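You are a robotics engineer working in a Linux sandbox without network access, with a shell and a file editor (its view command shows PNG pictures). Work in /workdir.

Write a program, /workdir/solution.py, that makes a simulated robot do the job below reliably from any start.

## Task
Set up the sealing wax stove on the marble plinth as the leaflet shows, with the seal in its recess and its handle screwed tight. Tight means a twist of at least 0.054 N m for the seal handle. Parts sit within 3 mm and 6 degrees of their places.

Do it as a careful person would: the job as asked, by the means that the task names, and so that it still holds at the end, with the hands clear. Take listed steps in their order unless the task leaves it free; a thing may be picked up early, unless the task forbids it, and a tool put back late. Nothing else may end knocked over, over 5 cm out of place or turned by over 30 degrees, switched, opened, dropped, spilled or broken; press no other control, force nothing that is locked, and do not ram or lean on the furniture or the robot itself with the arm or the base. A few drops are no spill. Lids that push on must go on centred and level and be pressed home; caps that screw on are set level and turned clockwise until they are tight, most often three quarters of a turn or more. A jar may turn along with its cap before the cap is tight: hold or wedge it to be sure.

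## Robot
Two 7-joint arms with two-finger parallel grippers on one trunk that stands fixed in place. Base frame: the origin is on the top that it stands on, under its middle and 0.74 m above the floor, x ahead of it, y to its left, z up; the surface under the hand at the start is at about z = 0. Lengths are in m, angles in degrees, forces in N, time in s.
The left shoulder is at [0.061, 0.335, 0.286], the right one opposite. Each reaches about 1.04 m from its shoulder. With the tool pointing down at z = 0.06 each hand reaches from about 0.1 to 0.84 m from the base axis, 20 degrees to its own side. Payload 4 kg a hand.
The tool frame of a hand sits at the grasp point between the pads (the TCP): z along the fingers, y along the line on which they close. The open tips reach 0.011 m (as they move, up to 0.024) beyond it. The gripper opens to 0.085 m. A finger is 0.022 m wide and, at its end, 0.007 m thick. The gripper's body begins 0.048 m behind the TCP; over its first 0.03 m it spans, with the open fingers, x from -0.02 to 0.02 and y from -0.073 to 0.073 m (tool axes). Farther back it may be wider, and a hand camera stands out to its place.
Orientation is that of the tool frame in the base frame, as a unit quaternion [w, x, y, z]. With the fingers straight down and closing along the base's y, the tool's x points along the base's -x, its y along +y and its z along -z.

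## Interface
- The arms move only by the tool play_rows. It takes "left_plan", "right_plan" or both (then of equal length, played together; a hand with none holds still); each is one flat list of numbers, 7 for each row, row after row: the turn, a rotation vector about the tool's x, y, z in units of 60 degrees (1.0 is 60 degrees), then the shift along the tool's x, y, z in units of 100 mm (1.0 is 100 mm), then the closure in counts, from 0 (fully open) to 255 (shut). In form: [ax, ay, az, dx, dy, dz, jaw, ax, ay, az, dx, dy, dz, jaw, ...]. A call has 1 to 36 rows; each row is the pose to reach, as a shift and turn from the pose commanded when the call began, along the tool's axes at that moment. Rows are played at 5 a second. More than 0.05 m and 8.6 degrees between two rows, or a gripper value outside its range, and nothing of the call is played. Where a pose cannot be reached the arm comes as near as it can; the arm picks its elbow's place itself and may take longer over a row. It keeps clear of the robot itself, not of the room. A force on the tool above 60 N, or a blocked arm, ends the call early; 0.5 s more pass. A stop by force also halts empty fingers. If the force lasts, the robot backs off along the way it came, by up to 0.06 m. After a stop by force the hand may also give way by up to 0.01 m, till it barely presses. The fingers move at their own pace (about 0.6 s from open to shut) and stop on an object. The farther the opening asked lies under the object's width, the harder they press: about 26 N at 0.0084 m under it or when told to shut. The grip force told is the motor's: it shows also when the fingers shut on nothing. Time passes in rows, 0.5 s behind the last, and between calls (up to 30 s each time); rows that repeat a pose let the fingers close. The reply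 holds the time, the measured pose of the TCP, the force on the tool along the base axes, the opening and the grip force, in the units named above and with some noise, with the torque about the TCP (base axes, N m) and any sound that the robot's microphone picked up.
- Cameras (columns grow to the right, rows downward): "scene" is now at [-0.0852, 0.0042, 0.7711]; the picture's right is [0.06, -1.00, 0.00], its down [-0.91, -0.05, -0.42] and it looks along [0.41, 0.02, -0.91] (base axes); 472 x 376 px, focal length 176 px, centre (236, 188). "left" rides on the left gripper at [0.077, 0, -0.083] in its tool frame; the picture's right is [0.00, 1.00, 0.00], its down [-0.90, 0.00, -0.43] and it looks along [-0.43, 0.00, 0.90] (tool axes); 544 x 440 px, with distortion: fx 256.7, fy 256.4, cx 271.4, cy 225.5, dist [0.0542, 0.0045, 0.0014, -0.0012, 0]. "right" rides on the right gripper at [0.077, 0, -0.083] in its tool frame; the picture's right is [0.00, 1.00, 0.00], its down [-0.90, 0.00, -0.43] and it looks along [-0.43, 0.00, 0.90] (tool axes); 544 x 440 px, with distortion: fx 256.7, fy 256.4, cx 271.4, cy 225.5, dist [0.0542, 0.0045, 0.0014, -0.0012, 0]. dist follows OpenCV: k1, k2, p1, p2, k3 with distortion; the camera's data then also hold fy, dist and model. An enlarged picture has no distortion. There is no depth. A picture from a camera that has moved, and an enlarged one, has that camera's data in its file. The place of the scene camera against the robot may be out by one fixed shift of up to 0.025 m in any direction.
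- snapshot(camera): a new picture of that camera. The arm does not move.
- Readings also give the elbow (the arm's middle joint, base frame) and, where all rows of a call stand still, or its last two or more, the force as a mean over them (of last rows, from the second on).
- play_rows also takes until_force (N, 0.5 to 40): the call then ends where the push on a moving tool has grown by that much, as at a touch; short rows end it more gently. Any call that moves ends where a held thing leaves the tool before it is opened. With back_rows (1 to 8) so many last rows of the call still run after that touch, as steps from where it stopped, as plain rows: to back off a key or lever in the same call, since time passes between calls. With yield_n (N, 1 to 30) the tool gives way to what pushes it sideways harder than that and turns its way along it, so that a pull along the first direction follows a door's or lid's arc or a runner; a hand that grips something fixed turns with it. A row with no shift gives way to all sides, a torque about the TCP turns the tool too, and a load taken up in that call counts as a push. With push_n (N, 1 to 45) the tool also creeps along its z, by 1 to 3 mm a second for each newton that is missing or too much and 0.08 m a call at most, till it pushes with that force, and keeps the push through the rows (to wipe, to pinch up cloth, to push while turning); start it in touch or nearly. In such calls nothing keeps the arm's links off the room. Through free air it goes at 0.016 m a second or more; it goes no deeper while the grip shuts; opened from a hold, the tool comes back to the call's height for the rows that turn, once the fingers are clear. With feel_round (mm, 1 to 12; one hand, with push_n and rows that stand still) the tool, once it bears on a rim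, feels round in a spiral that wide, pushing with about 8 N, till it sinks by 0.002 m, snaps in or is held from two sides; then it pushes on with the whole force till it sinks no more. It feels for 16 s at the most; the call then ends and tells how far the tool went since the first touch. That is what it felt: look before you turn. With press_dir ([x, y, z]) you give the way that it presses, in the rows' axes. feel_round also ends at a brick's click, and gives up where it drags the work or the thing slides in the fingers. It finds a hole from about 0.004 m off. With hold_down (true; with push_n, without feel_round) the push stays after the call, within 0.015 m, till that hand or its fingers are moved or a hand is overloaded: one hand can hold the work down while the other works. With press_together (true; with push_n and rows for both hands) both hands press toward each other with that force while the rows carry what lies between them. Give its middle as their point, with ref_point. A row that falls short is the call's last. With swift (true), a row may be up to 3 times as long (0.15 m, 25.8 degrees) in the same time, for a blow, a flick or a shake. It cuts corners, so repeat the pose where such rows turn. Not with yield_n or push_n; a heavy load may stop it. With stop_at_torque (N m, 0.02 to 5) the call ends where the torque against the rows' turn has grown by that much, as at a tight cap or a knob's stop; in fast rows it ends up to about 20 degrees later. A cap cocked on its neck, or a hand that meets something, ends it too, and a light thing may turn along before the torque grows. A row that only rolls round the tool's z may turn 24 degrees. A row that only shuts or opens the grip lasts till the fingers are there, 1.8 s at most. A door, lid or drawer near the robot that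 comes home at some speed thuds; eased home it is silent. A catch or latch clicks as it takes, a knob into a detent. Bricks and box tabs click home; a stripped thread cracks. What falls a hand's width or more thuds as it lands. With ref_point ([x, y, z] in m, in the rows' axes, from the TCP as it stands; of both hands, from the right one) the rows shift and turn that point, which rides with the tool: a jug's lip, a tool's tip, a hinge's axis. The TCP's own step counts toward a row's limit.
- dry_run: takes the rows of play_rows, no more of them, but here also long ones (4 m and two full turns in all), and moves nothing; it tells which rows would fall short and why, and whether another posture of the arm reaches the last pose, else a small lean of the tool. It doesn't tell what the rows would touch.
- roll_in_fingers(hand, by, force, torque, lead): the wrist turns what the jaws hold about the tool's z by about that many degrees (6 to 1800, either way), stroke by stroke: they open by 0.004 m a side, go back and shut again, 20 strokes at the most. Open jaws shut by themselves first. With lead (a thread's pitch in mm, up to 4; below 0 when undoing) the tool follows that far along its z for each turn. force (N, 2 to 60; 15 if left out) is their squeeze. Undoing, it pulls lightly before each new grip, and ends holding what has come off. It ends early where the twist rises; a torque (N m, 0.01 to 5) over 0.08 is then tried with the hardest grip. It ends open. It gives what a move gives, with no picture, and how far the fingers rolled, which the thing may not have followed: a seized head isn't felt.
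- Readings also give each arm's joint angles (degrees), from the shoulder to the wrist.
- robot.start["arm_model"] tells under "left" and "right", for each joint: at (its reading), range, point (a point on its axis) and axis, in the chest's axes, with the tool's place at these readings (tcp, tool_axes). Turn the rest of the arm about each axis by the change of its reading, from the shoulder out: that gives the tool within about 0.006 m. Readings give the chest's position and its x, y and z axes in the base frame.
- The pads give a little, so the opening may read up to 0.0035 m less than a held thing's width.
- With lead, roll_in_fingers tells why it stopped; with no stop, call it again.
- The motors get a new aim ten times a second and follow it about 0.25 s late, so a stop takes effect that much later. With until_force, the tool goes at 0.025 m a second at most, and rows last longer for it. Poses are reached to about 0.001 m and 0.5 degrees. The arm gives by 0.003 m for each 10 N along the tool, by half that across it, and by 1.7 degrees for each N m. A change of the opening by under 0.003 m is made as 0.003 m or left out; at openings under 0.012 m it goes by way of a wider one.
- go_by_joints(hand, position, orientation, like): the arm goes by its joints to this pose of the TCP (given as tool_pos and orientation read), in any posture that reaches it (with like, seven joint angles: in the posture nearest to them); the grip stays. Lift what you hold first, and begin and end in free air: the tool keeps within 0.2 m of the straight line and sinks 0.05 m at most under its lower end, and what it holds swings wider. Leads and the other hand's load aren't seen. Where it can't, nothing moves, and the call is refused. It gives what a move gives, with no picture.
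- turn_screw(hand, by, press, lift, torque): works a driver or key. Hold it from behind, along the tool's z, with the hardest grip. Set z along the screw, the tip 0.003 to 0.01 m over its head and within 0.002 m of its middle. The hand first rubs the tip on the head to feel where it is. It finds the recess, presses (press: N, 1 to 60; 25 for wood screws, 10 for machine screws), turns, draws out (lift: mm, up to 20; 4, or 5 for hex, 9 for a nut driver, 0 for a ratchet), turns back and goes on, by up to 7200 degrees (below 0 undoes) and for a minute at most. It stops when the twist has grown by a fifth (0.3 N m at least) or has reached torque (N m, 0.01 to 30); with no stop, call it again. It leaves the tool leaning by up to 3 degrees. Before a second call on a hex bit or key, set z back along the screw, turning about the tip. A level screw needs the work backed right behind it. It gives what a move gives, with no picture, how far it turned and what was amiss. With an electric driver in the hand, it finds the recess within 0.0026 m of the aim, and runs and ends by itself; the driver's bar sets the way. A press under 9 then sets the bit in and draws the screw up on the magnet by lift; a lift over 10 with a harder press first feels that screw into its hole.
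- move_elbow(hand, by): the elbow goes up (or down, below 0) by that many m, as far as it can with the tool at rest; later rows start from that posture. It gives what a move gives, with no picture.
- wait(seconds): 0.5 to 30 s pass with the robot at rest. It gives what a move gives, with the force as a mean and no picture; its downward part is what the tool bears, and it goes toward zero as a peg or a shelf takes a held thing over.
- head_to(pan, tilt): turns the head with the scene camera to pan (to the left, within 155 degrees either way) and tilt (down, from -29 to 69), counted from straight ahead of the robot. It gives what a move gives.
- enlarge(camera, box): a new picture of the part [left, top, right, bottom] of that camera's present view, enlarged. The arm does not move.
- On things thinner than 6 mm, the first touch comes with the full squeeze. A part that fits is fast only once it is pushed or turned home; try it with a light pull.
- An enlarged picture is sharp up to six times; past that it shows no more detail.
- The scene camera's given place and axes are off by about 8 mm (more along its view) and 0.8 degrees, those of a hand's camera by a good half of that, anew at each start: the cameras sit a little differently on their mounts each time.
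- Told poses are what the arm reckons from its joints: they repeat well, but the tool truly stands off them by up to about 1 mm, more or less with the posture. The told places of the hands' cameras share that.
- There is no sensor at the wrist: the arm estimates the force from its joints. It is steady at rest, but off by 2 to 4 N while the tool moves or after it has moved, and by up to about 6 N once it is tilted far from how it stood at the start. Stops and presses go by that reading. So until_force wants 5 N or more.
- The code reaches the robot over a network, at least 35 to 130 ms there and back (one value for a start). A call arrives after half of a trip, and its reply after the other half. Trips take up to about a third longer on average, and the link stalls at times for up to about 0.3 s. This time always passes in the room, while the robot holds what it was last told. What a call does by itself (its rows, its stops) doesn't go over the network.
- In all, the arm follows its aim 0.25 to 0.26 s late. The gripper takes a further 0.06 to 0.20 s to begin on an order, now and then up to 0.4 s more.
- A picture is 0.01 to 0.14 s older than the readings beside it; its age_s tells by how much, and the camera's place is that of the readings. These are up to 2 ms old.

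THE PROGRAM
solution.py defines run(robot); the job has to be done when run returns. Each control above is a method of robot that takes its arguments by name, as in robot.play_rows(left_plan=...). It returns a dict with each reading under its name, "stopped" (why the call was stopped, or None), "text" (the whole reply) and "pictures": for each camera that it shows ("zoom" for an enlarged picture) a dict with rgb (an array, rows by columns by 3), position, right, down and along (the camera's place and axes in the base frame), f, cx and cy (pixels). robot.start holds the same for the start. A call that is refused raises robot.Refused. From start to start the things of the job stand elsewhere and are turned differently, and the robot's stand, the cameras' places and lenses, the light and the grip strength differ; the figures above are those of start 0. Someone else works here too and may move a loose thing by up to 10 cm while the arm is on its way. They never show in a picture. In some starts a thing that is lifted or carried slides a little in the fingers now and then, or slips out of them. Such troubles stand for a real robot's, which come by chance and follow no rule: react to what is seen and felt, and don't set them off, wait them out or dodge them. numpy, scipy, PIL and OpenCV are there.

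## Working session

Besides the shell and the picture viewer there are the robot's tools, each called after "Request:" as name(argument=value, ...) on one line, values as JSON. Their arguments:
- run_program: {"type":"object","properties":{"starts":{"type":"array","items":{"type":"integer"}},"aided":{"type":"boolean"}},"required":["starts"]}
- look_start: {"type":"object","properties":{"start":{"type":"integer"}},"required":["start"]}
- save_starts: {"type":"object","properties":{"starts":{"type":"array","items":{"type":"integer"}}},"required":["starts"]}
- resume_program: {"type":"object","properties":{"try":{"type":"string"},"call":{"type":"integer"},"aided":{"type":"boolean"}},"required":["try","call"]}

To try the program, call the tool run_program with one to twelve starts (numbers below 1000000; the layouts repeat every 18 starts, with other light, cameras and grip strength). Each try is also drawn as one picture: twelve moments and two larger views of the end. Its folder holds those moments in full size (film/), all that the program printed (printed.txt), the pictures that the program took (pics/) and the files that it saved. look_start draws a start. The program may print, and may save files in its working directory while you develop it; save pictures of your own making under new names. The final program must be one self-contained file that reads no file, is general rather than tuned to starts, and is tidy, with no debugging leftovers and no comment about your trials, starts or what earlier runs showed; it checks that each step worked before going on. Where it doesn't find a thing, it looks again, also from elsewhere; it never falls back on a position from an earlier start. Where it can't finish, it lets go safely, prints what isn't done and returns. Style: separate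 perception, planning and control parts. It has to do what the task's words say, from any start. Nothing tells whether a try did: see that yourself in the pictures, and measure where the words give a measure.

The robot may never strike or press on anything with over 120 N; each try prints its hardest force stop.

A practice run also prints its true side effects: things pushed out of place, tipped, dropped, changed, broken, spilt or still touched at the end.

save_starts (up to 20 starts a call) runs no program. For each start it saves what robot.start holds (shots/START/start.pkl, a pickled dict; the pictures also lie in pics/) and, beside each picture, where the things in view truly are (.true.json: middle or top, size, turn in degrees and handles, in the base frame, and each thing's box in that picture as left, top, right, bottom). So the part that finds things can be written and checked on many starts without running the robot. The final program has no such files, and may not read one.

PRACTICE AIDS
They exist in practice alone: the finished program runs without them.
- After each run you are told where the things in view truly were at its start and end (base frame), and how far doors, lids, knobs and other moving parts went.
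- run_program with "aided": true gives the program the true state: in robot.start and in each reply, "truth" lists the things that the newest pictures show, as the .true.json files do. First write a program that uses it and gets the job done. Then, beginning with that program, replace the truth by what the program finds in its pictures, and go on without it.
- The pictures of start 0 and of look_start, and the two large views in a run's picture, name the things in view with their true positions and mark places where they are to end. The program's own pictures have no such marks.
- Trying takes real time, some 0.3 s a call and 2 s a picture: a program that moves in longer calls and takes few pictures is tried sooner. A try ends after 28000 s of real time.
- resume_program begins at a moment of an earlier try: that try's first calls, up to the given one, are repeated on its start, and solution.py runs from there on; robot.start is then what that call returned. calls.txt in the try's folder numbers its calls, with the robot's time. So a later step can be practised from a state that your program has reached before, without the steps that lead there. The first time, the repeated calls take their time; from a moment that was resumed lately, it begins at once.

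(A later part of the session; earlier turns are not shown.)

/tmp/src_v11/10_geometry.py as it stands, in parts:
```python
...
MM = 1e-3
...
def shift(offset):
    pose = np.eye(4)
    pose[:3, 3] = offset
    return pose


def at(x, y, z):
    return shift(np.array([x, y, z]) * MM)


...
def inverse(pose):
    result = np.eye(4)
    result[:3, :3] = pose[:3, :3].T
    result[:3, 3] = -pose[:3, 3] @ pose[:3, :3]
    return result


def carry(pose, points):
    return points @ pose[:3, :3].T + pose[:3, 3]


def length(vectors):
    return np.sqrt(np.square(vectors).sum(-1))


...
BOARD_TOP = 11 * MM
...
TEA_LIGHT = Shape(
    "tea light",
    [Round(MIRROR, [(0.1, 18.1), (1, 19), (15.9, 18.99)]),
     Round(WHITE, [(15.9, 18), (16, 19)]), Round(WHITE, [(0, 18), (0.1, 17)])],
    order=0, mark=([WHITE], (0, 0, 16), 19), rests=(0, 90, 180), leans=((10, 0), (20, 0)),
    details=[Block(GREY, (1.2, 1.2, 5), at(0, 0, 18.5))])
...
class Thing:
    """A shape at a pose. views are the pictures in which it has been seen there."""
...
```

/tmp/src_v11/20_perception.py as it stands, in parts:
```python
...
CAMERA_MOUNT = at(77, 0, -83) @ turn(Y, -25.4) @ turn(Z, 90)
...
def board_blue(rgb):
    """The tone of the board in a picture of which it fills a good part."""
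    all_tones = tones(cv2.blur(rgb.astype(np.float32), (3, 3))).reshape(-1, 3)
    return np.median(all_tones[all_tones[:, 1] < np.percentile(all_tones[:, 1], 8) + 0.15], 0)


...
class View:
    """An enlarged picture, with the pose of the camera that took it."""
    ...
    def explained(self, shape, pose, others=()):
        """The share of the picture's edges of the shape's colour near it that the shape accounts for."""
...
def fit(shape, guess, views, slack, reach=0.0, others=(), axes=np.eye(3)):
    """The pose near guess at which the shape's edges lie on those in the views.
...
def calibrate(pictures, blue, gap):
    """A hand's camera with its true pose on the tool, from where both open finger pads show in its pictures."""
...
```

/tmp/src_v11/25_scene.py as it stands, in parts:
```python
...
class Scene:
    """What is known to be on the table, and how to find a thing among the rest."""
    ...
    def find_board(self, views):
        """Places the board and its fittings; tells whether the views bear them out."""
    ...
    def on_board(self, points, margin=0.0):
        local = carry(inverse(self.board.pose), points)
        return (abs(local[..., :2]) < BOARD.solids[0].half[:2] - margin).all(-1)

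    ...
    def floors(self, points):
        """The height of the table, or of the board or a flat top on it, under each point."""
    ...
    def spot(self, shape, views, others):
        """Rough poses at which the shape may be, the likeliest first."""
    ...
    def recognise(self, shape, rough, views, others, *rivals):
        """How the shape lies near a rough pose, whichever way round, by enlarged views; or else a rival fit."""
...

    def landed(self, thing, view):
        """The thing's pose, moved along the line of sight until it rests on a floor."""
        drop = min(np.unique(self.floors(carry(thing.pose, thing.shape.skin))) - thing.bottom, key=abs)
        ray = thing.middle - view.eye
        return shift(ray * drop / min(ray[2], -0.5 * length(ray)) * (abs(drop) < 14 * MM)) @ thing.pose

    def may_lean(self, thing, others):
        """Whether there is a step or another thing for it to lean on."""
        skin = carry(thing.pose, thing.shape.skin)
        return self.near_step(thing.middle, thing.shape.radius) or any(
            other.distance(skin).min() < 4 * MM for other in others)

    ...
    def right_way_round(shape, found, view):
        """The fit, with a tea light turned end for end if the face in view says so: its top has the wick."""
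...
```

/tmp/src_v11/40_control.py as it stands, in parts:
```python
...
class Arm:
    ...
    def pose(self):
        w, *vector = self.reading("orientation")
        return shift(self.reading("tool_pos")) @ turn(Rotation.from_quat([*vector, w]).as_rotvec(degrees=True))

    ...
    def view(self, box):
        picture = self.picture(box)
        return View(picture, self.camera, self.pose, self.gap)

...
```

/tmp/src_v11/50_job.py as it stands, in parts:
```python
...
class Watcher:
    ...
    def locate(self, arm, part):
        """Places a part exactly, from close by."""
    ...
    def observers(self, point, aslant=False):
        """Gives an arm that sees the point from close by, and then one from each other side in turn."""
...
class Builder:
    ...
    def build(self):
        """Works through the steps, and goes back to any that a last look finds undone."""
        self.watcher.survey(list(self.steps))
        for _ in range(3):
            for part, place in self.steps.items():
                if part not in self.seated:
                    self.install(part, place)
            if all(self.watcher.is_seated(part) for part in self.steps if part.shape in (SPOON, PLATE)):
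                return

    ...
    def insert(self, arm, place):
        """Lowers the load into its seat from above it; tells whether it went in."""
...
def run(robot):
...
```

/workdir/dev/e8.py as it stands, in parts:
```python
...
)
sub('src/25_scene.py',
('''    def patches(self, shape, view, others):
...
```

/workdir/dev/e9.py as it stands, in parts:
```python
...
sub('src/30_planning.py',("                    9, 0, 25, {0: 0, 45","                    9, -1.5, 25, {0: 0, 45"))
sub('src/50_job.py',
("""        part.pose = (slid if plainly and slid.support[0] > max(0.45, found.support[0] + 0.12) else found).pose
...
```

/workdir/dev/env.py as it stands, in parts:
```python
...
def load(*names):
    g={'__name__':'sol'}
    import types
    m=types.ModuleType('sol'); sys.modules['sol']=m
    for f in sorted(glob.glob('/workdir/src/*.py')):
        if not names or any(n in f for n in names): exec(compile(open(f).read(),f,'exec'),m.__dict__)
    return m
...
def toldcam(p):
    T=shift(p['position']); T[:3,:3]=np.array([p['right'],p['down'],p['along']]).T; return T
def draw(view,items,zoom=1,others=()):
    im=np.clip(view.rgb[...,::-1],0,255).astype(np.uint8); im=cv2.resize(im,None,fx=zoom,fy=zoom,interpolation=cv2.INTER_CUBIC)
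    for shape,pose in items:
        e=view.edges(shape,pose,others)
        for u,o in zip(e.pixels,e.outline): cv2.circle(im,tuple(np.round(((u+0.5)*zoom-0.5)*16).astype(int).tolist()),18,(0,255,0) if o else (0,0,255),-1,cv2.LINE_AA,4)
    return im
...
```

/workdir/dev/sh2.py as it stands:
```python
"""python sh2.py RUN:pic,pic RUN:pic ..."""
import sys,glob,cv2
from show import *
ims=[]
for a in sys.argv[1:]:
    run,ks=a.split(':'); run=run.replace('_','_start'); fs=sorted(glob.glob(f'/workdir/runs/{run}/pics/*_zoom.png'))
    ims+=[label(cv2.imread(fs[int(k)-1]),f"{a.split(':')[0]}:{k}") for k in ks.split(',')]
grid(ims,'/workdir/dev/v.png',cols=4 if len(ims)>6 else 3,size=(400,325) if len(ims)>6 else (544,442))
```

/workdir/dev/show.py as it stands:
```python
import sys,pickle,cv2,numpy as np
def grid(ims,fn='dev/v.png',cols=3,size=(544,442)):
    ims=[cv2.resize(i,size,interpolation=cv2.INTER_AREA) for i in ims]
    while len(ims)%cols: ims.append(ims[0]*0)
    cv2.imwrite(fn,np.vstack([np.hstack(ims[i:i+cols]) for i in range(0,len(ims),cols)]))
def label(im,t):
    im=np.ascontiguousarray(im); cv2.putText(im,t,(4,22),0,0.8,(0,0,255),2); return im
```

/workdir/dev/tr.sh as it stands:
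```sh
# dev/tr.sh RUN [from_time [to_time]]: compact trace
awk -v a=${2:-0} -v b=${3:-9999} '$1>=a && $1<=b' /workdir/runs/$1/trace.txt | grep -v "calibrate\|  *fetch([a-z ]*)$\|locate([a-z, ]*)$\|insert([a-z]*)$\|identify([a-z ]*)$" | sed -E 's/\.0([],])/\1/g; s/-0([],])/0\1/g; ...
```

```bash
cd /workdir && for s in 171 176; do ls runs/038_start$s/pics/*_zoom.png | wc -l; done; head -90 runs/038_start171/calls.txt | awk '{printf "%s:%s:%s  ", $1,$2,substr($4,1,4)}'; echo; python - <<'E'
import glob,subprocess
a=[]
for s in (171,176):
    n=len(glob.glob(f'runs/038_start{s}/pics/*_zoom.png')); a.append(f'038_{s}:'+','.join(str(n-k) for k in (3,2,1,0)))
subprocess.run(['python','dev/sh2.py',*a])
E
grep -l "no hand" runs/0[23]*/printed.txt
```

```text
92
81
1:0.1:enla  2:0.1:enla  3:8.9:go_b  4:13.7:go_b  5:18.2:go_b  6:19.2:play  7:19.3:enla  8:19.4:enla  9:21.9:play  10:22.0:enla  11:22.0:enla  12:25.9:enla  13:30.5:enla  14:38.3:enla  15:41.5:enla  16:44.9:enla  17:53.0:enla  18:63.5:enla  19:65.8:enla  20:99.7:go_b  21:102.3:go_b  22:103.3:play  23:103.3:enla  24:106.8:enla  25:137.6:go_b  26:138.5:play  27:138.6:enla  28:141.5:enla  29:172.4:go_b  30:173.3:play  31:173.4:enla  32:176.3:enla  33:178.9:enla  34:185.2:play  35:188.1:go_b  36:189.1:play  37:189.1:enla  38:194.7:play  39:196.1:play  40:196.1:enla  41:197.5:play  42:202.4:go_b  43:203.3:play  44:203.4:enla  45:205.8:play  46:206.8:play  47:206.8:enla  48:210.2:play  49:211.9:play  50:213.1:play  51:214.1:play  52:215.0:play  53:215.1:enla  54:221.8:play  55:224.4:go_b  56:227.1:go_b  57:228.0:play  58:228.1:enla  59:235.8:play  60:237.1:play  61:237.2:enla  62:238.5:play  63:241.6:go_b  64:242.4:go_b  65:243.6:go_b  66:244.5:go_b  67:246.2:go_b  68:247.1:go_b  69:248.1:play  70:248.1:enla  71:250.5:play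  72:251.5:play  73:251.6:enla  74:255.8:play  75:257.0:play  76:257.9:play  77:258.9:play  78:259.0:enla  79:267.5:go_b  80:268.5:play  81:268.6:enla  82:276.6:play  83:277.7:play  84:277.8:enla  85:279.9:play  86:281.4:wait  87:284.9:go_b  88:286.4:wait  89:289.5:go_b  90:291.9:play  
runs/020_start117/printed.txt
runs/020_start124/printed.txt
runs/022_start130/printed.txt
runs/025_start138/printed.txt
runs/025_start139/printed.txt
runs/029_start151/printed.txt
runs/030_start151/printed.txt
runs/031_start151/printed.txt
runs/032_start159/printed.txt
runs/032_start161/printed.txt
runs/035_start162/printed.txt
runs/035_start165/printed.txt
runs/038_start171/printed.txt
runs/038_start176/printed.txt
```

View /workdir/dev/v.png

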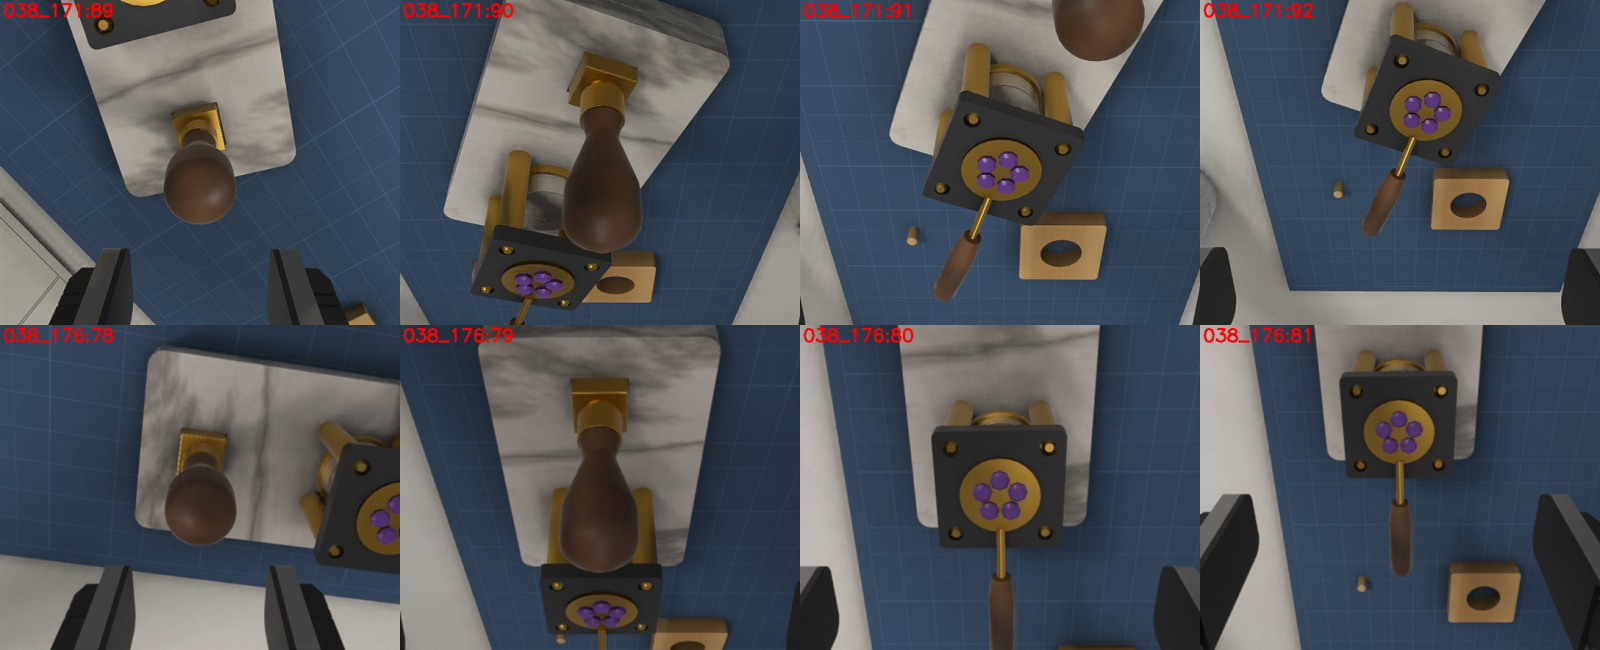

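```bash
cd /workdir && python dev/sh2.py 038_171:3,5,7,8,9,10,11,12,13,14,15,16,17,18,19,20,21,22,23,24; W=150 bash dev/tr.sh 029_start153 | head -24;  W=150 bash dev/tr.sh 020_start117 | head -30
```

```text
 8.9 c3 p2 travel(right) ok [386,-210,357] lean7 j[17,10,-2,87,-2,90,-18]
 19.0 c4 p2 travel(left) ok [386,160,357] lean7 j[24,12,-1,84,-2,90,-25]
 23.0 c10 p6 find_board() 0.41 [291.9,-64.2,-0.3]
 23.0 c11 p7 accept(plinth) ok s[0.79] [292.1,-156.8,25]
 23.0 c12 p8 accept(plate) ok s[0.62] [310.1,95.5,27.1]
 23.0 c14 p10 accept(tea light) ok s[0.58] [163.6,78.5,19]
 23.0 c15 p11 accept(spoon) ok s[0.68] [341.4,-345.5,23.1]
 23.0 c16 p12 accept(handle) ok s[0.67] [199.6,-289.4,24]
 23.0 c17 p13 accept(head) ok s[0.58] [154.1,-93.9,24.5]
 23.0 c17 p13 install(tea light)
 82.8 c18 p13 travel(left) ok [300,580,220] lean0 j[-44,11,3,111,-1,58,18]
 86.7 c20 p13 travel(right) ok [166,89,111] lean10 j[53,43,-36,94,25,63,-23]
 87.7 c22 p14 accept(tea light) ok s[0.6] d[-2.8,3.7,-0.4] r[0.3,0,0.8]
 93.9 c23 p14 creep() ok left[0.3,-0.2,0.4]
 95.3 c25 p15 sight_load(right) s[0.63,0.63] d[0.1,-1.5,-0.2] r[1,0.2,0] gap36.8
 102.7 c29 p15 travel(right) ok [280,-189,83] lean11 j[31,25,0,128,-2,38,-6] cpu1.8
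 103.7 c31 p16 sight_load(right) s[0.45,0.49] d[0,0.1,-0.1] r[0,0,0] gap36.8
 103.7 c31 p16 accept(plinth) ok s[0.8] d[-2.9,0.7,-0.2] r[0.1,-0.2,-0.1]
 106.5 c32 p16 creep() ok left[0,0,0.4]
 107.5 c34 p17 sight_load(right) s[0.44,0.48] d[0,-0.1,0] r[0,0,0] gap36.8
 107.5 c34 p17 accept(plinth) ok s[0.82] d[0.2,0,0.1] r[0,0,0]
 111.9 c35 p17 creep() ok left[-0.2,-0.1,3.1]
 115.1 c39 p18 accept(plinth) ok s[0.83] d[0.4,-0.1,-0.2] r[0,0,-0.1]
 115.1 c39 p18 is_seated(tea light) ok s[0.57] d[0,0.2,-1] r[1.3,-2.1,0]
 8.9 c3 p2 travel(right) ok [386,-210,357] lean7 j[16,10,-3,87,-2,90,-19]
 16.2 c4 p2 travel(left) ok [386,160,357] lean7 j[26,12,2,84,-3,90,-24]
 18.7 c10 p6 find_board() 0.38 [289.7,-64,-0.3]
 18.7 c11 p7 accept(plinth) ok s[0.78] [290,-155.5,25.4]
 18.7 c12 p8 accept(plate) ok s[0.67] [310.4,96,27]
 18.7 c13 p9 accept(tea light) ok s[0.63] [145.2,79.1,12.2]
 18.7 c14 p10 accept(spoon) ok s[0.62] [338.8,-344.5,24.3]
 18.7 c15 p11 accept(handle) ok s[0.75] [196.2,-288.1,24]
 18.7 c16 p12 accept(head) ok s[0.63] [150.5,-91.4,24.5]
 18.7 c16 p12 install(tea light)
 60.2 c17 p12 travel(left) ok [300,580,220] lean0 j[-45,11,1,111,0,58,-13]
 64.1 c19 p12 travel(right) ok [187,89,96] lean30 j[58,46,-1,87,-22,71,-34]
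 65.0 c21 p13 accept(tea light) ok s[0.55] d[15.5,2.7,6.8] r[93.9,-15.4,110.3]
 69.9 c22 p13 travel(right) ok [175,90,112] lean10 j[69,35,-1,97,-8,55,-36]
 70.9 c24 p14 accept(tea light) ok s[0.6] d[0.3,-0.1,-0.3] r[0.1,-0.2,0.2]
 75.6 c25 p14 creep() ok left[-0.9,-0.8,0.1]
 77.5 c27 p15 sight_load(right) s[0.5,0.51] d[-0.7,-0.6,0.1] r[-0.2,0.5,0] L[-1.4,-1.1,-0.6] r[0,1.2,0] gap37.1
 83.0 c31 p15 travel(right) ok [281,-185,84] lean10 j[33,24,-1,129,2,37,3]
 84.0 c33 p16 sight_load(right) s[0.56,0.56] d[0,0.1,-0.1] r[0,0,0] L[-0.2,0,-0.3] r[0,-0.1,0] gap37.1
 84.0 c33 p16 accept(plinth) ok s[0.79] d[-0.1,-0.7,-0.1] r[0,0,0.1]
 85.5 c34 p16 creep() ok left[0,0.1,-0.1]
 86.4 c36 p17 sight_load(right) s[0.5,0.51] d[0,0,0] r[0,0,0] L[-0.3,-0.2,-0.3] r[0,0.3,0] gap37.1
 86.4 c36 p17 accept(plinth) ok s[0.79] d[-0.1,0.1,0.1] r[0,0,0]
 89.5 c37 p17 creep() ok left[0,0,2.6]
 92.5 c41 p18 accept(plinth) ok s[0.81] d[-0.5,0,0] r[0.1,0,-0.1]
 92.5 c41 p18 is_seated(tea light) ok s[0.67] d[-0.6,-0.3,-1.8] r[1.3,-1.2,0]
 92.5 c41 p18 install(pillar)
 100.4 c43 p18 travel(right) ok [224,180,141] lean10 j[67,43,-2,74,-7,68,-50]
 101.4 c45 p19 accept(pillar) ok s[0.65] d[0.3,-1.1,0.3] r[-0.1,0.6,0]
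 107.5 c46 p19 creep() ok left[-0.6,-0.3,-0.3]
```

View /workdir/dev/v.png

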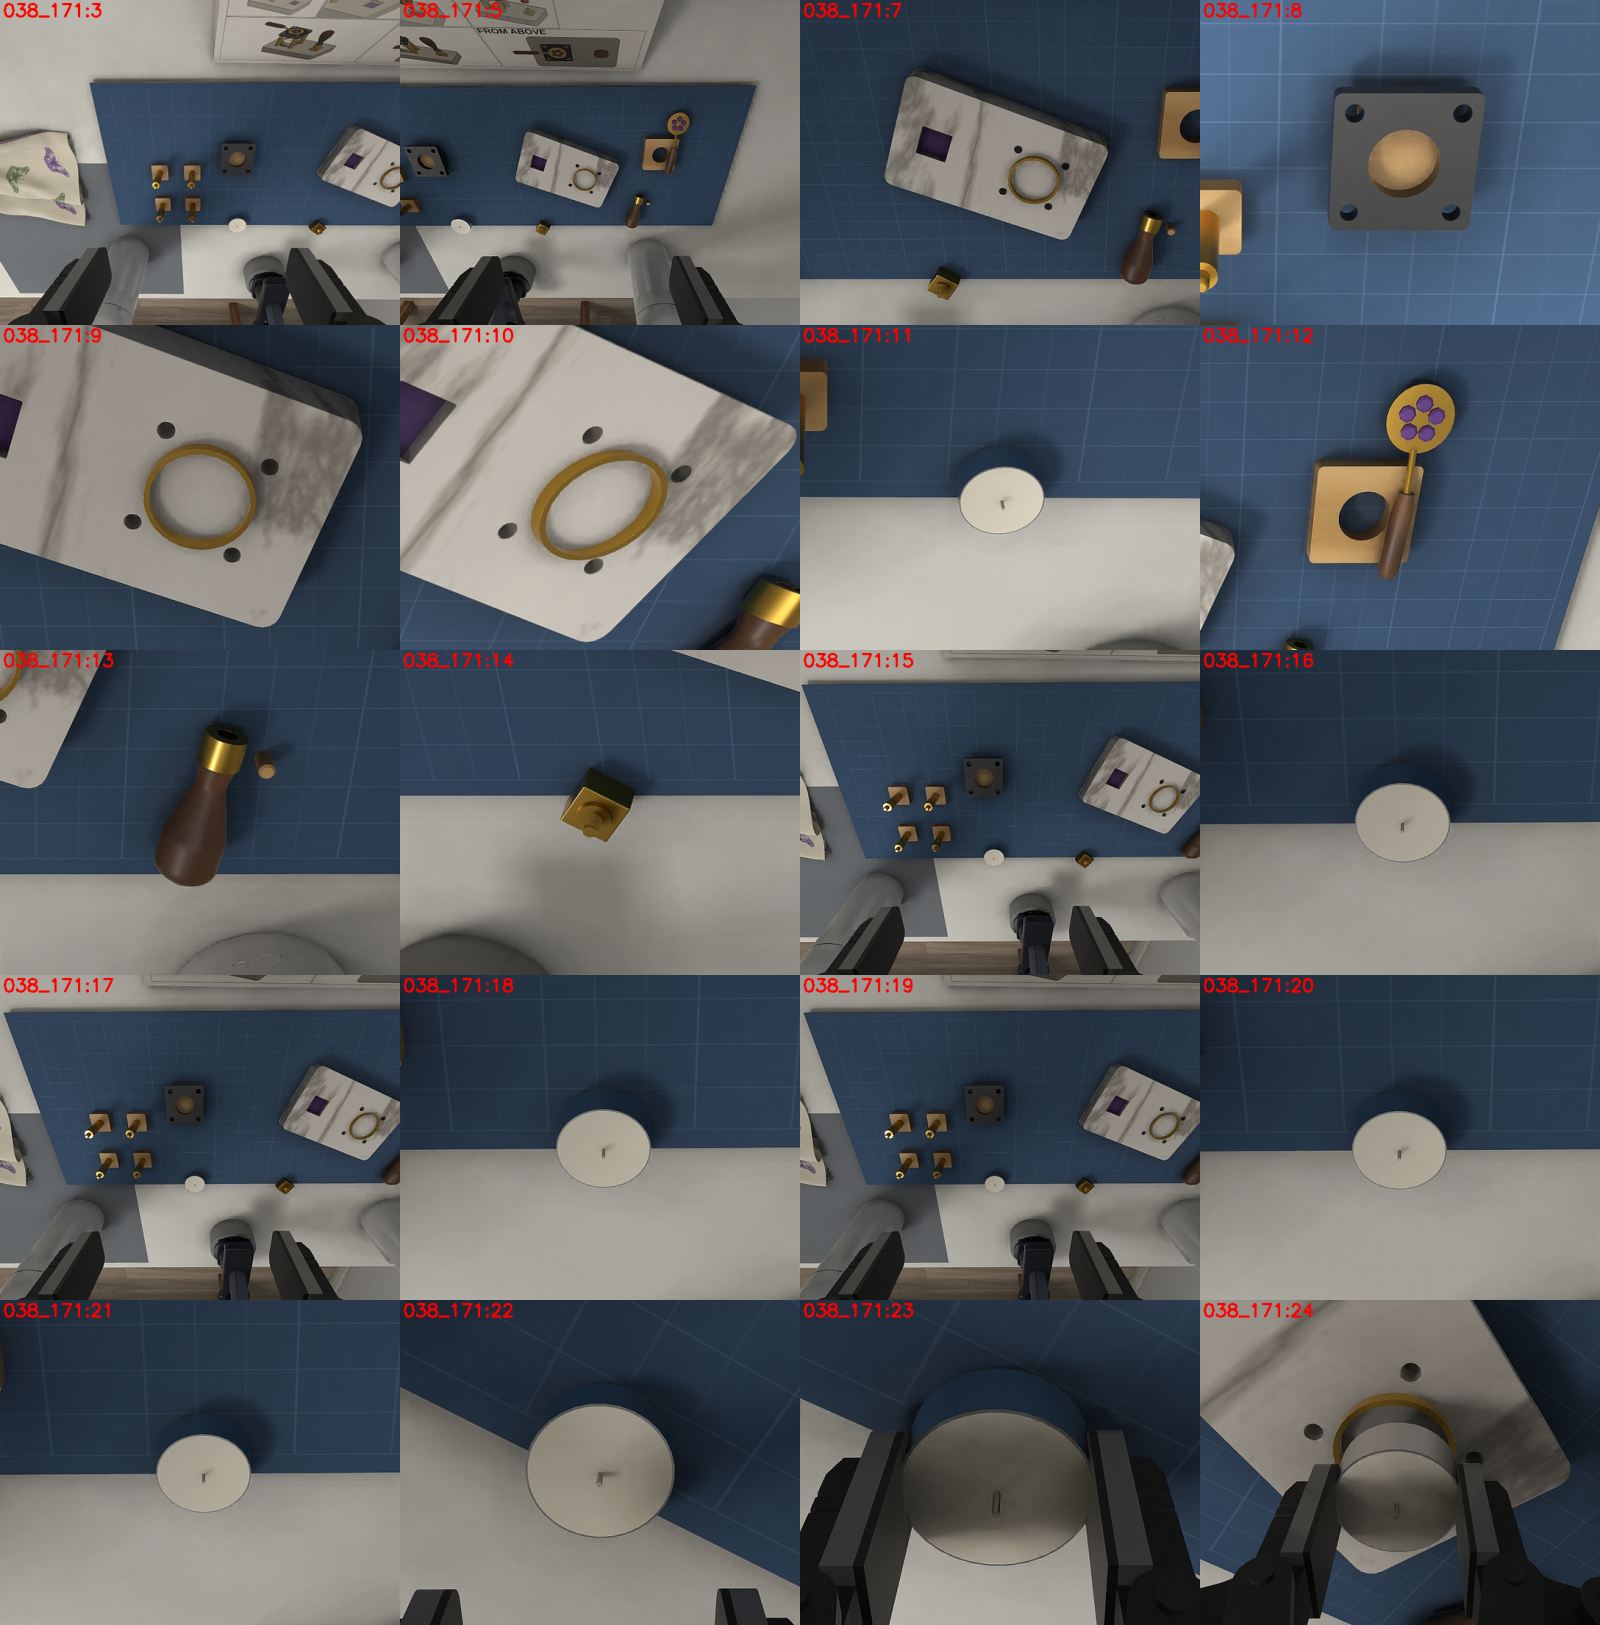

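```bash
cd /workdir && cat runs/038_start171/pics/011_zoom.json; echo; cat runs/038_start171/pics/000_left.json; echo; ls runs/038_start171/pics | sed -n 7,14p; grep -n "def fit_held" -A16 src/20_perception.py
```

```text
{"position": [0.3073, 0.2539, 0.4412], "right": [-0.0001, 1.0, -0.0006], "down": [0.9019, 0.0003, 0.432], "along": [0.432, -0.0004, -0.9019], "f": 256.7, "cx": 271.4, "cy": 225.5, "fy": 256.4, "dist": [0.0542, 0.0045, 0.0014, -0.0012, 0], "model": "radial", "age_s": 0.046}
001_zoom.json
001_zoom.png
002_zoom.json
002_zoom.png
009_zoom.json
009_zoom.png
010_zoom.json
010_zoom.png
273:def fit_held(part, tool, view, others, just_taken):
274-    """The pose of a part between the fingers: where it was, unless it has plainly slid down or swung in them."""
275-    axes, pinch = turn(Z, heading(tool[:3, 1]) - 90)[:3, :3], carry(tool, 12 * MM * Z)
276-    slack = (2, 0.5, 0.3, 0.5, 0.5, 0.5) if just_taken else [0.2] * 6
277-    firm = fit(part.shape, part.pose, [view], slack, 0, others, axes)
278-    options = [(max(firm.support[0] + 0.08, 0.25), firm.pose)]
279-    for swing, drop in product((0, -12, 12, -24, 24), (0, 6, 12)):
280-        guess = at(0, 0, -drop) @ turn_about(pinch, tool[:3, 1], swing) @ part.pose
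281-        slid = fit(part.shape, guess, [view], (2, 0.5, 5, 2, 8, 2), 4 * MM, others, axes)
282-        off, turned = part.shape.misfit(part.pose, slid.pose)
283-        options.append((slid.support[0] - 0.003 * (off / MM + turned), slid.pose))
284-    return max(options, key=lambda option: option[0])[1]
285-
286-
287-def calibrate(pictures, blue, gap):
288-    """A hand's camera with its true pose on the tool, from where both open finger pads show in its pictures."""
289-    views = [View(picture, Camera(CAMERA_MOUNT, blue), np.eye(4)) for picture in pictures]cat: runs/038_start171/pics/011_zoom.json: No such file or directory
```

```bash
cd /workdir && ls runs/038_start171/pics/*_zoom.json | head -24 | xargs -n1 basename | tr '\n' ' '; cat runs/038_start171/pics/009_zoom.json; echo;  cat runs/038_start171/pics/001_zoom.json; echo; cat $(ls runs/038_start171/pics/*_zoom.json | sed -n 11p)
```

```text
001_zoom.json 002_zoom.json 009_zoom.json 010_zoom.json 012_zoom.json 013_zoom.json 014_zoom.json 016_zoom.json 017_zoom.json 019_zoom.json 020_zoom.json 022_zoom.json 024_zoom.json 026_zoom.json 031_zoom.json 032_zoom.json 037_zoom.json 038_zoom.json 042_zoom.json 043_zoom.json 044_zoom.json 049_zoom.json 053_zoom.json 057_zoom.json {"position": [0.4732, 0.1613, 0.4284], "right": [-0.0012, -1.0, -0.0013], "down": [-0.8443, 0.0003, 0.5358], "along": [-0.5358, 0.0018, -0.8443], "f": 324.8, "cx": 270.5, "cy": 275.2, "age_s": 0.023}
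{"position": [0.3074, 0.2538, 0.4412], "right": [0.0, 1.0, -0.0007], "down": [0.902, 0.0002, 0.4318], "along": [0.4318, -0.0006, -0.902], "f": 474.2, "cx": 272.1, "cy": 58.1, "age_s": 0.029}
{"position": [0.4732, 0.1613, 0.4283], "right": [-0.0012, -1.0, -0.0014], "down": [-0.8442, 0.0003, 0.536], "along": [-0.536, 0.0019, -0.8442], "f": 1533.3, "cx": 28.1, "cy": 90.4, "age_s": 0.048}
```

```bash
cd /workdir/dev && cat > fin.py <<'E'
"""views of a try of the final build, from its pictures' json"""
from env import *
import json
def load_run(run):
    P=[None]
    for f in sorted(glob.glob(f'/workdir/runs/{run}/pics/*_zoom.png')):
        p=json.load(open(f[:-3]+'json')); p['rgb']=cv2.imread(f)[...,::-1].copy(); T=toldcam(p); T[:3,:3]=Rotation.from_matrix(T[:3,:3]).as_matrix()
        P.append(dict(pic=p,tool=T@inverse(CAMERA_MOUNT)))
    cams={'left':calibrate([P[1]['pic'],P[4]['pic']],board_blue(P[3]['pic']['rgb']),0.0851),'right':calibrate([P[2]['pic'],P[6]['pic']],board_blue(P[5]['pic']['rgb']),0.0851)}
    return lambda k,side,gap=0.0851: View(P[k]['pic'],cams[side],P[k]['tool'],gap)
E
cat > b4.py <<'E'
from fin import *
V=load_run('038_start171'); sc=Scene(); print(sc.find_board([V(3,'left'),V(5,'right')]), sc.board.pose[:3,3]/MM)
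def say(t,f): print(t,carry(f.pose,TEA_LIGHT.middle)/MM,f.pose[:3,2],round(Thing(TEA_LIGHT,f.pose).bottom/MM,1),np.round(f.support,2))
for w,k in ((3,11),(15,16),(17,18),(19,20),(19,21)):
    best=None
    for side in ('left','right'):
        rough=sc.spot(TEA_LIGHT,[V(w,side)],sc.things); rough=[r for r in rough if length(carry(r,TEA_LIGHT.middle)-[.161,.082,.019])<0.04]
        if not rough: continue
        f=sc.recognise(TEA_LIGHT,rough[0],[V(k,side)],sc.things); f=sc.right_way_round(TEA_LIGHT,f,V(k,side)); say(f'{k} {side}',f)
        if k==11: break
    t=fit(TEA_LIGHT,at(161,82,11),[V(k,'left')],(20,20,.4,.3,.3,10),5*MM); say('   flat',t)
print(V(15,'left').eye,V(17,'left').eye,V(19,'left').eye)
E
timeout 570 python b4.py
```

```text
0.4232423629378948 [290.49 -66.3   -0.32]
11 left [152.31  79.53   7.94] [-0. -0.  1.] -0.1 [0.61]
   flat [160.23  81.6   18.97] [-0. -0.  1.] 11.0 [0.51]
16 left [155.24  87.47  31.57] [ 0.92 -0.03  0.38] 11.4 [0.45]
16 right [154.71  80.36   8.04] [0. 0. 1.] 0.0 [0.62]
   flat [155.83  87.41  18.95] [-0. -0.  1.] 10.9 [0.5]
18 left [155.23  87.29  31.57] [ 0.93 -0.03  0.37] 11.4 [0.45]
18 right [154.59  80.12   8.04] [0. 0. 1.] 0.0 [0.61]
   flat [155.86  87.2   18.94] [-0.  0.  1.] 10.9 [0.5]
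20 left [156.82  87.22  19.52] [ 0.03 -0.    1.  ] 11.0 [0.44]
20 right [161.3   79.98  18.96] [-0.  0.  1.] 10.9 [0.54]
   flat [155.78  87.26  18.94] [-0. -0.  1.] 10.9 [0.5]
21 left [158.1   87.58  20.65] [-0.06 -0.04  1.  ] 11.4 [0.5]
21 right [161.39  79.91  18.96] [-0.  0.  1.] 10.9 [0.54]
   flat [155.85  87.2   18.94] [-0. -0.  1.] 10.9 [0.5]
[0.4  0.08 0.4 ] [0.41 0.08 0.4 ] [0.41 0.08 0.4 ]
```

```bash
cd /workdir && python - <<'E'
import sys; sys.path.insert(0,'dev'); from ed import sub
sub('src/25_scene.py',(('    def landed(self','    def may_lean'),'''    def landed(self, thing, view):
        """The thing's pose, moved along the line of sight until it rests on a floor, and not within the board."""
        skin, ray = carry(thing.pose, thing.shape.skin), thing.middle - view.eye
        upward = ray / min(ray[2], -0.5 * length(ray))
        rise = min(np.unique(self.floors(skin)) - thing.bottom, key=abs)
        rise *= abs(rise) < 14 * MM
        skin = skin + rise * upward
        sunk = BOARD_TOP - skin[self.on_board(skin, 7 * MM), 2].min(initial=BOARD_TOP)
        return shift((rise + sunk * (sunk > 4 * MM)) * upward) @ thing.pose

'''))
sub('src/50_job.py',('''            else:
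                break
        if part not in self.seated:''','''            else:
                if looked_from or not (arm := next(self.watcher.observers(part.middle), None)):
                    break
                self.watcher.locate(arm, part)
                looked_from, self.bad_picks = arm.side, []
        if part not in self.seated:'''))
E
cd dev; sed -i 's/for side in (.left.,.right.):/for side in (["left"] if k==11 else ["right"]):/' b4.py; timeout 570 python b4.py | grep -v flat; cat hooks.py | head -80; cat par.sh; ls ../runs | grep "^02[0129]"| tr '\n' ' '
```

```text
0.4232423629378948 [290.49 -66.3   -0.32]
11 left [158.98  81.21  31.28] [0.94 0.24 0.23] 11.2 [0.46]
16 right [163.1   80.33  20.2 ] [-0.05 -0.02  1.  ] 11.3 [0.54]
18 right [161.38  79.95  18.96] [-0.  0.  1.] 10.9 [0.54]
20 right [161.3   79.98  18.96] [-0.  0.  1.] 10.9 [0.54]
21 right [161.39  79.91  18.96] [-0.  0.  1.] 10.9 [0.54]
[0.4  0.08 0.4 ] [0.41 0.08 0.4 ] [0.41 0.08 0.4 ]


# ---------------------------------------------------------------- development hooks
import pickle as _pickle, time as _time, traceback as _tb
_LOG, _TRACE, _ST = [], [], dict(depth=0, t=0.0, truth=[], fits=[], pics=0)
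_NAMES = {'plinth': 'marble plinth', 'pillar': 'brass pillar', 'plate': 'stove plate', 'spoon': 'melting spoon', 'seal head': 'square seal head'}
_SHORT_ROLL = __SHORT_ROLL__
_ONLY = __ONLY__
_DROPS = {w.split('=')[0]: int(w.split('=')[1]) for w in _ONLY if '=' in w}; _ONLY = [w for w in _ONLY if '=' not in w]
def _say(text):
    _TRACE.append(f"{_ST['t']:6.1f} c{len(_LOG):<3d} p{_ST['pics']:<3d}" + ' ' * _ST['depth'] + text)
def _r(v, n=1): return str([round(float(x), n) for x in np.ravel(v)]).replace(' ', '')
class _Recorder:
    def __init__(s, robot): s._r, s.start, s.Refused = robot, robot.start, robot.Refused
    def __getattr__(s, name):
        def call(**kw):
            if name == 'roll_in_fingers' and _SHORT_ROLL: kw['by'] = 100
            try: r = getattr(s._r, name)(**kw)
            except s.Refused as e:
                _LOG.append((name, kw, str(e))); _say(f'REFUSED {name} {e}'); raise
            k = dict(r)
            if k.get('pictures'): k['pictures'] = {n: {a: b for a, b in p.items() if a != 'rgb'} for n, p in k['pictures'].items()}
            _ST['pics'] += name == 'enlarge'
            _LOG.append((name, kw, k)); _ST['t'] = r.get('time_s', _ST['t']); _ST['truth'] = r.get('truth', _ST['truth'])
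            if name == 'dry_run' and 'every row is in reach' not in r: _say('DRY ' + r['text'][:230].replace('\n', ' '))
            if r.get('stopped') and 'changed by as much' not in r['stopped']: _say(f"STOP {name} {r['stopped'][:150]}")
            for key in r:
                if 'sound' in key or 'heard' in key: _say(f'SOUND {key} {r[key]}')
            if name == 'roll_in_fingers': _say(f"rolled {r.get('fingers rolled')} strokes {r.get('strokes')}")
            if name == 'go_by_joints':
                off = np.array(r[kw['hand'] + '_joint angles']) - kw['like']
                if abs(off).max() > 4: _say(f'POSTURE off {_r(off, 0)}')
            return r
        return call
def _truth(thing):
    c = [t for t in _ST['truth'] if t['name'] == _NAMES.get(thing.shape.name, thing.shape.name)]
    if not c: return ''
    t = min(c, key=lambda t: length(np.array(t['centre']) - thing.middle))
    return f" err{_r((thing.middle - t['centre']) / MM)} tilt {angle_between(thing.pose[:3, 2], Z):.0f}/{t['tilt']}"
def _delta(shape, a, b):
    return f"d{_r((carry(b, shape.middle) - carry(a, shape.middle)) / MM)} r{_r(rotation_vector(b @ inverse(a)))}"
def _name(a): return a.shape.name if isinstance(a, Thing) else a.side if isinstance(a, Arm) else None
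def _wrap(cls, name, after=None, before=None, enter=False):
    f = getattr(cls, name)
    def g(self, *a, **k):
        head = name + '(' + ','.join(filter(None, map(_name, a))) + ')'
        pre = before(self, *a, **k) if before else None
        if enter: _say(head)
        _ST['depth'] += enter; t0 = _time.process_time()
        try: r = f(self, *a, **k)
        except Trouble as e:
            if not getattr(e, 'told', 0): _say(f'{head} TROUBLE {e}'); e.told = 1
            raise
        finally: _ST['depth'] -= enter
        if after: _say(f'{head} {after(self, r, pre, *a, **k)}' + (f' cpu{_time.process_time() - t0:.1f}' if _time.process_time() - t0 > 1.5 else ''))
        return r
    setattr(cls, name, g)
_fit, _calibrate = fit, calibrate
def fit(*a, **k):
    r = _fit(*a, **k); _ST['fits'] = _ST['fits'][-20:] + [r]; return r
def calibrate(*a):
    r = _calibrate(*a); d = inverse(CAMERA_MOUNT) @ r.mount; _say(f'calibrate {_r(d[:3, 3] / MM)} {_r(rotation_vector(d), 2)}'); return r
def _pd(side, T):
    return f"{_r(T[:3, 3] / MM, 0)} lean{lean_of(T):.0f}"
_wrap(Scene, 'find_board', lambda s, r, p, *a: f'{r:.2f} {_r(s.board.pose[:3, 3] / MM)}')
_wrap(Watcher, 'accept', lambda s, r, p, th, found, views: f"{'ok' if r else 'NO'} s{_r(found.support, 2)} " + (_delta(th.shape, p, found.pose) if p is not None else _r(carry(found.pose, th.shape.middle) / MM)) + _truth(Thing(th.shape, found.pose)),
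      lambda s, th, *a: th.pose.copy() if th in s.scene.things else None)
_wrap(Watcher, 'sight_load', lambda s, r, p, arm, *a, **k: f"s{_r([_ST['fits'][-16].support[0], max(f.support[0] for f in _ST['fits'][-15:])], 2)} {_delta(arm.load.shape, p, arm.load.pose)} gap{arm.gap / MM:.1f}" + _truth(arm.load), lambda s, arm, *a, **k: arm.load.pose.copy())
_wrap(Watcher, 'is_seated', lambda s, r, p, part: f"{'ok' if r else 'NO'} s{_r(_ST['fits'][-1].support, 2)} {_delta(part.shape, s.plinth.pose @ p, _ST['fits'][-1].pose)}" + _truth(part), lambda s, part: s.seated[part])
_wrap(Watcher, 'handle_height', lambda s, r, p, part: f"{r / MM:.1f} s{_r(_ST['fits'][-1].support, 2)}" + _truth(part))
_wrap(Arms, 'travel', lambda s, r, p, arm, target, *a, **k: f"{'ok' if r else 'NO'} {_pd(arm.side, target)} j{_r(arm.joints, 0)}")
_wrap(Arm, 'creep', lambda s, r, p, via, target, *a: f"{'ok' if r else 'NO'} left{_r((s.pose - target)[:3, 3] / MM)}")
_wrap(Arm, 'push', lambda s, r, p, a, b: f"{'ok' if r else 'NO'} {_pd(s.side, a)} by{_r((b - a)[:3, 3] / MM, 0)}")
_wrap(Arm, 'feel_way_in', lambda s, r, p: f"went{_r((s.pose - p)[:3, 3] / MM)}", lambda s: s.pose)
for _n in ('search', 'identify', 'locate'): _wrap(Watcher, _n, enter=True)
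for _n in ('install', 'fetch', 'nudge', 'insert', 'set_down', 'screw_in', 'withdraw'): _wrap(Builder, _n, enter=True)
if _DROPS:  # stress test: let the load fall somewhere on its way
    _travel, _left = Arms.travel, {}
    def _dropping(s, arm, target, opening=None, then=()):
        part = arm.load
# dev/par.sh script args...: splits the args over two processes
export OMP_NUM_THREADS=1 OPENBLAS_NUM_THREADS=1
s=$1; shift; a=(); b=(); i=0; for x in "$@"; do if ((i++ % 2)); then b+=($x); else a+=($x); fi; done
(python /workdir/dev/$s ${a[@]} > /tmp/a.txt 2>&1 & python /workdir/dev/$s ${b[@]} > /tmp/b.txt 2>&1; wait); cat /tmp/a.txt /tmp/b.txt
020_start112 020_start116 020_start117 020_start123 020_start124 020_start125 021_start108 021_start109 021_start110 021_start111 021_start113 021_start114 021_start115 021_start118 021_start119 021_start120 021_start121 021_start122 022_start126 022_start127 022_start128 022_start129 022_start130 022_start131 022_start132 022_start133 022_start134 022_start135 022_start136 022_start137 029_start144 029_start145 029_start146 029_start147 029_start148 029_start149 029_start150 029_start151 029_start152 029_start153 029_start154 029_start155 
```

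```bash
cd /workdir/dev && cat > b5.py <<'E'
from fin import *
V=load_run('038_start171'); sc=Scene(); sc.find_board([V(3,'left'),V(5,'right')])
v=V(11,'left'); ims=[]
for g,sl in ((at(161,82,11),(20,20,.4,.3,.3,10)),(at(152,80,0),(20,20,.4,.3,.3,10)),(at(157,81,5),(20,20,20,.3,.3,10))):
    f=fit(TEA_LIGHT,g,[v],sl,5*MM); print(f.pose[:3,3]/MM,f.support,v.explained(TEA_LIGHT,f.pose,sc.things)); ims.append(draw(v,[(TEA_LIGHT,f.pose)],2)[300:680,340:780])
rough=[r for r in sc.spot(TEA_LIGHT,[V(3,'left')],sc.things) if length(carry(r,TEA_LIGHT.middle)-[.161,.082,.019])<0.04][0]
f=sc.recognise(TEA_LIGHT,rough,[v],sc.things); print(f.pose[:3,3]/MM,f.support,v.explained(TEA_LIGHT,f.pose,sc.things)); ims.append(draw(v,[(TEA_LIGHT,f.pose)],2)[300:680,340:780])
cv2.imwrite('v.png',np.hstack(ims))
E
timeout 570 python b5.py
```

```text
[160.29  81.6   10.97] [np.float64(0.512088607290305)] 0.35780379315579536
[152.37  79.53  -0.06] [np.float64(0.6119141710471995)] 0.37558814402650553
[150.73  79.08  -2.21] [np.float64(0.6193520089055403)] 0.35971565981565523
[166.53  83.11  33.13] [np.float64(0.4614219435761203)] 0.41722159093850353
```

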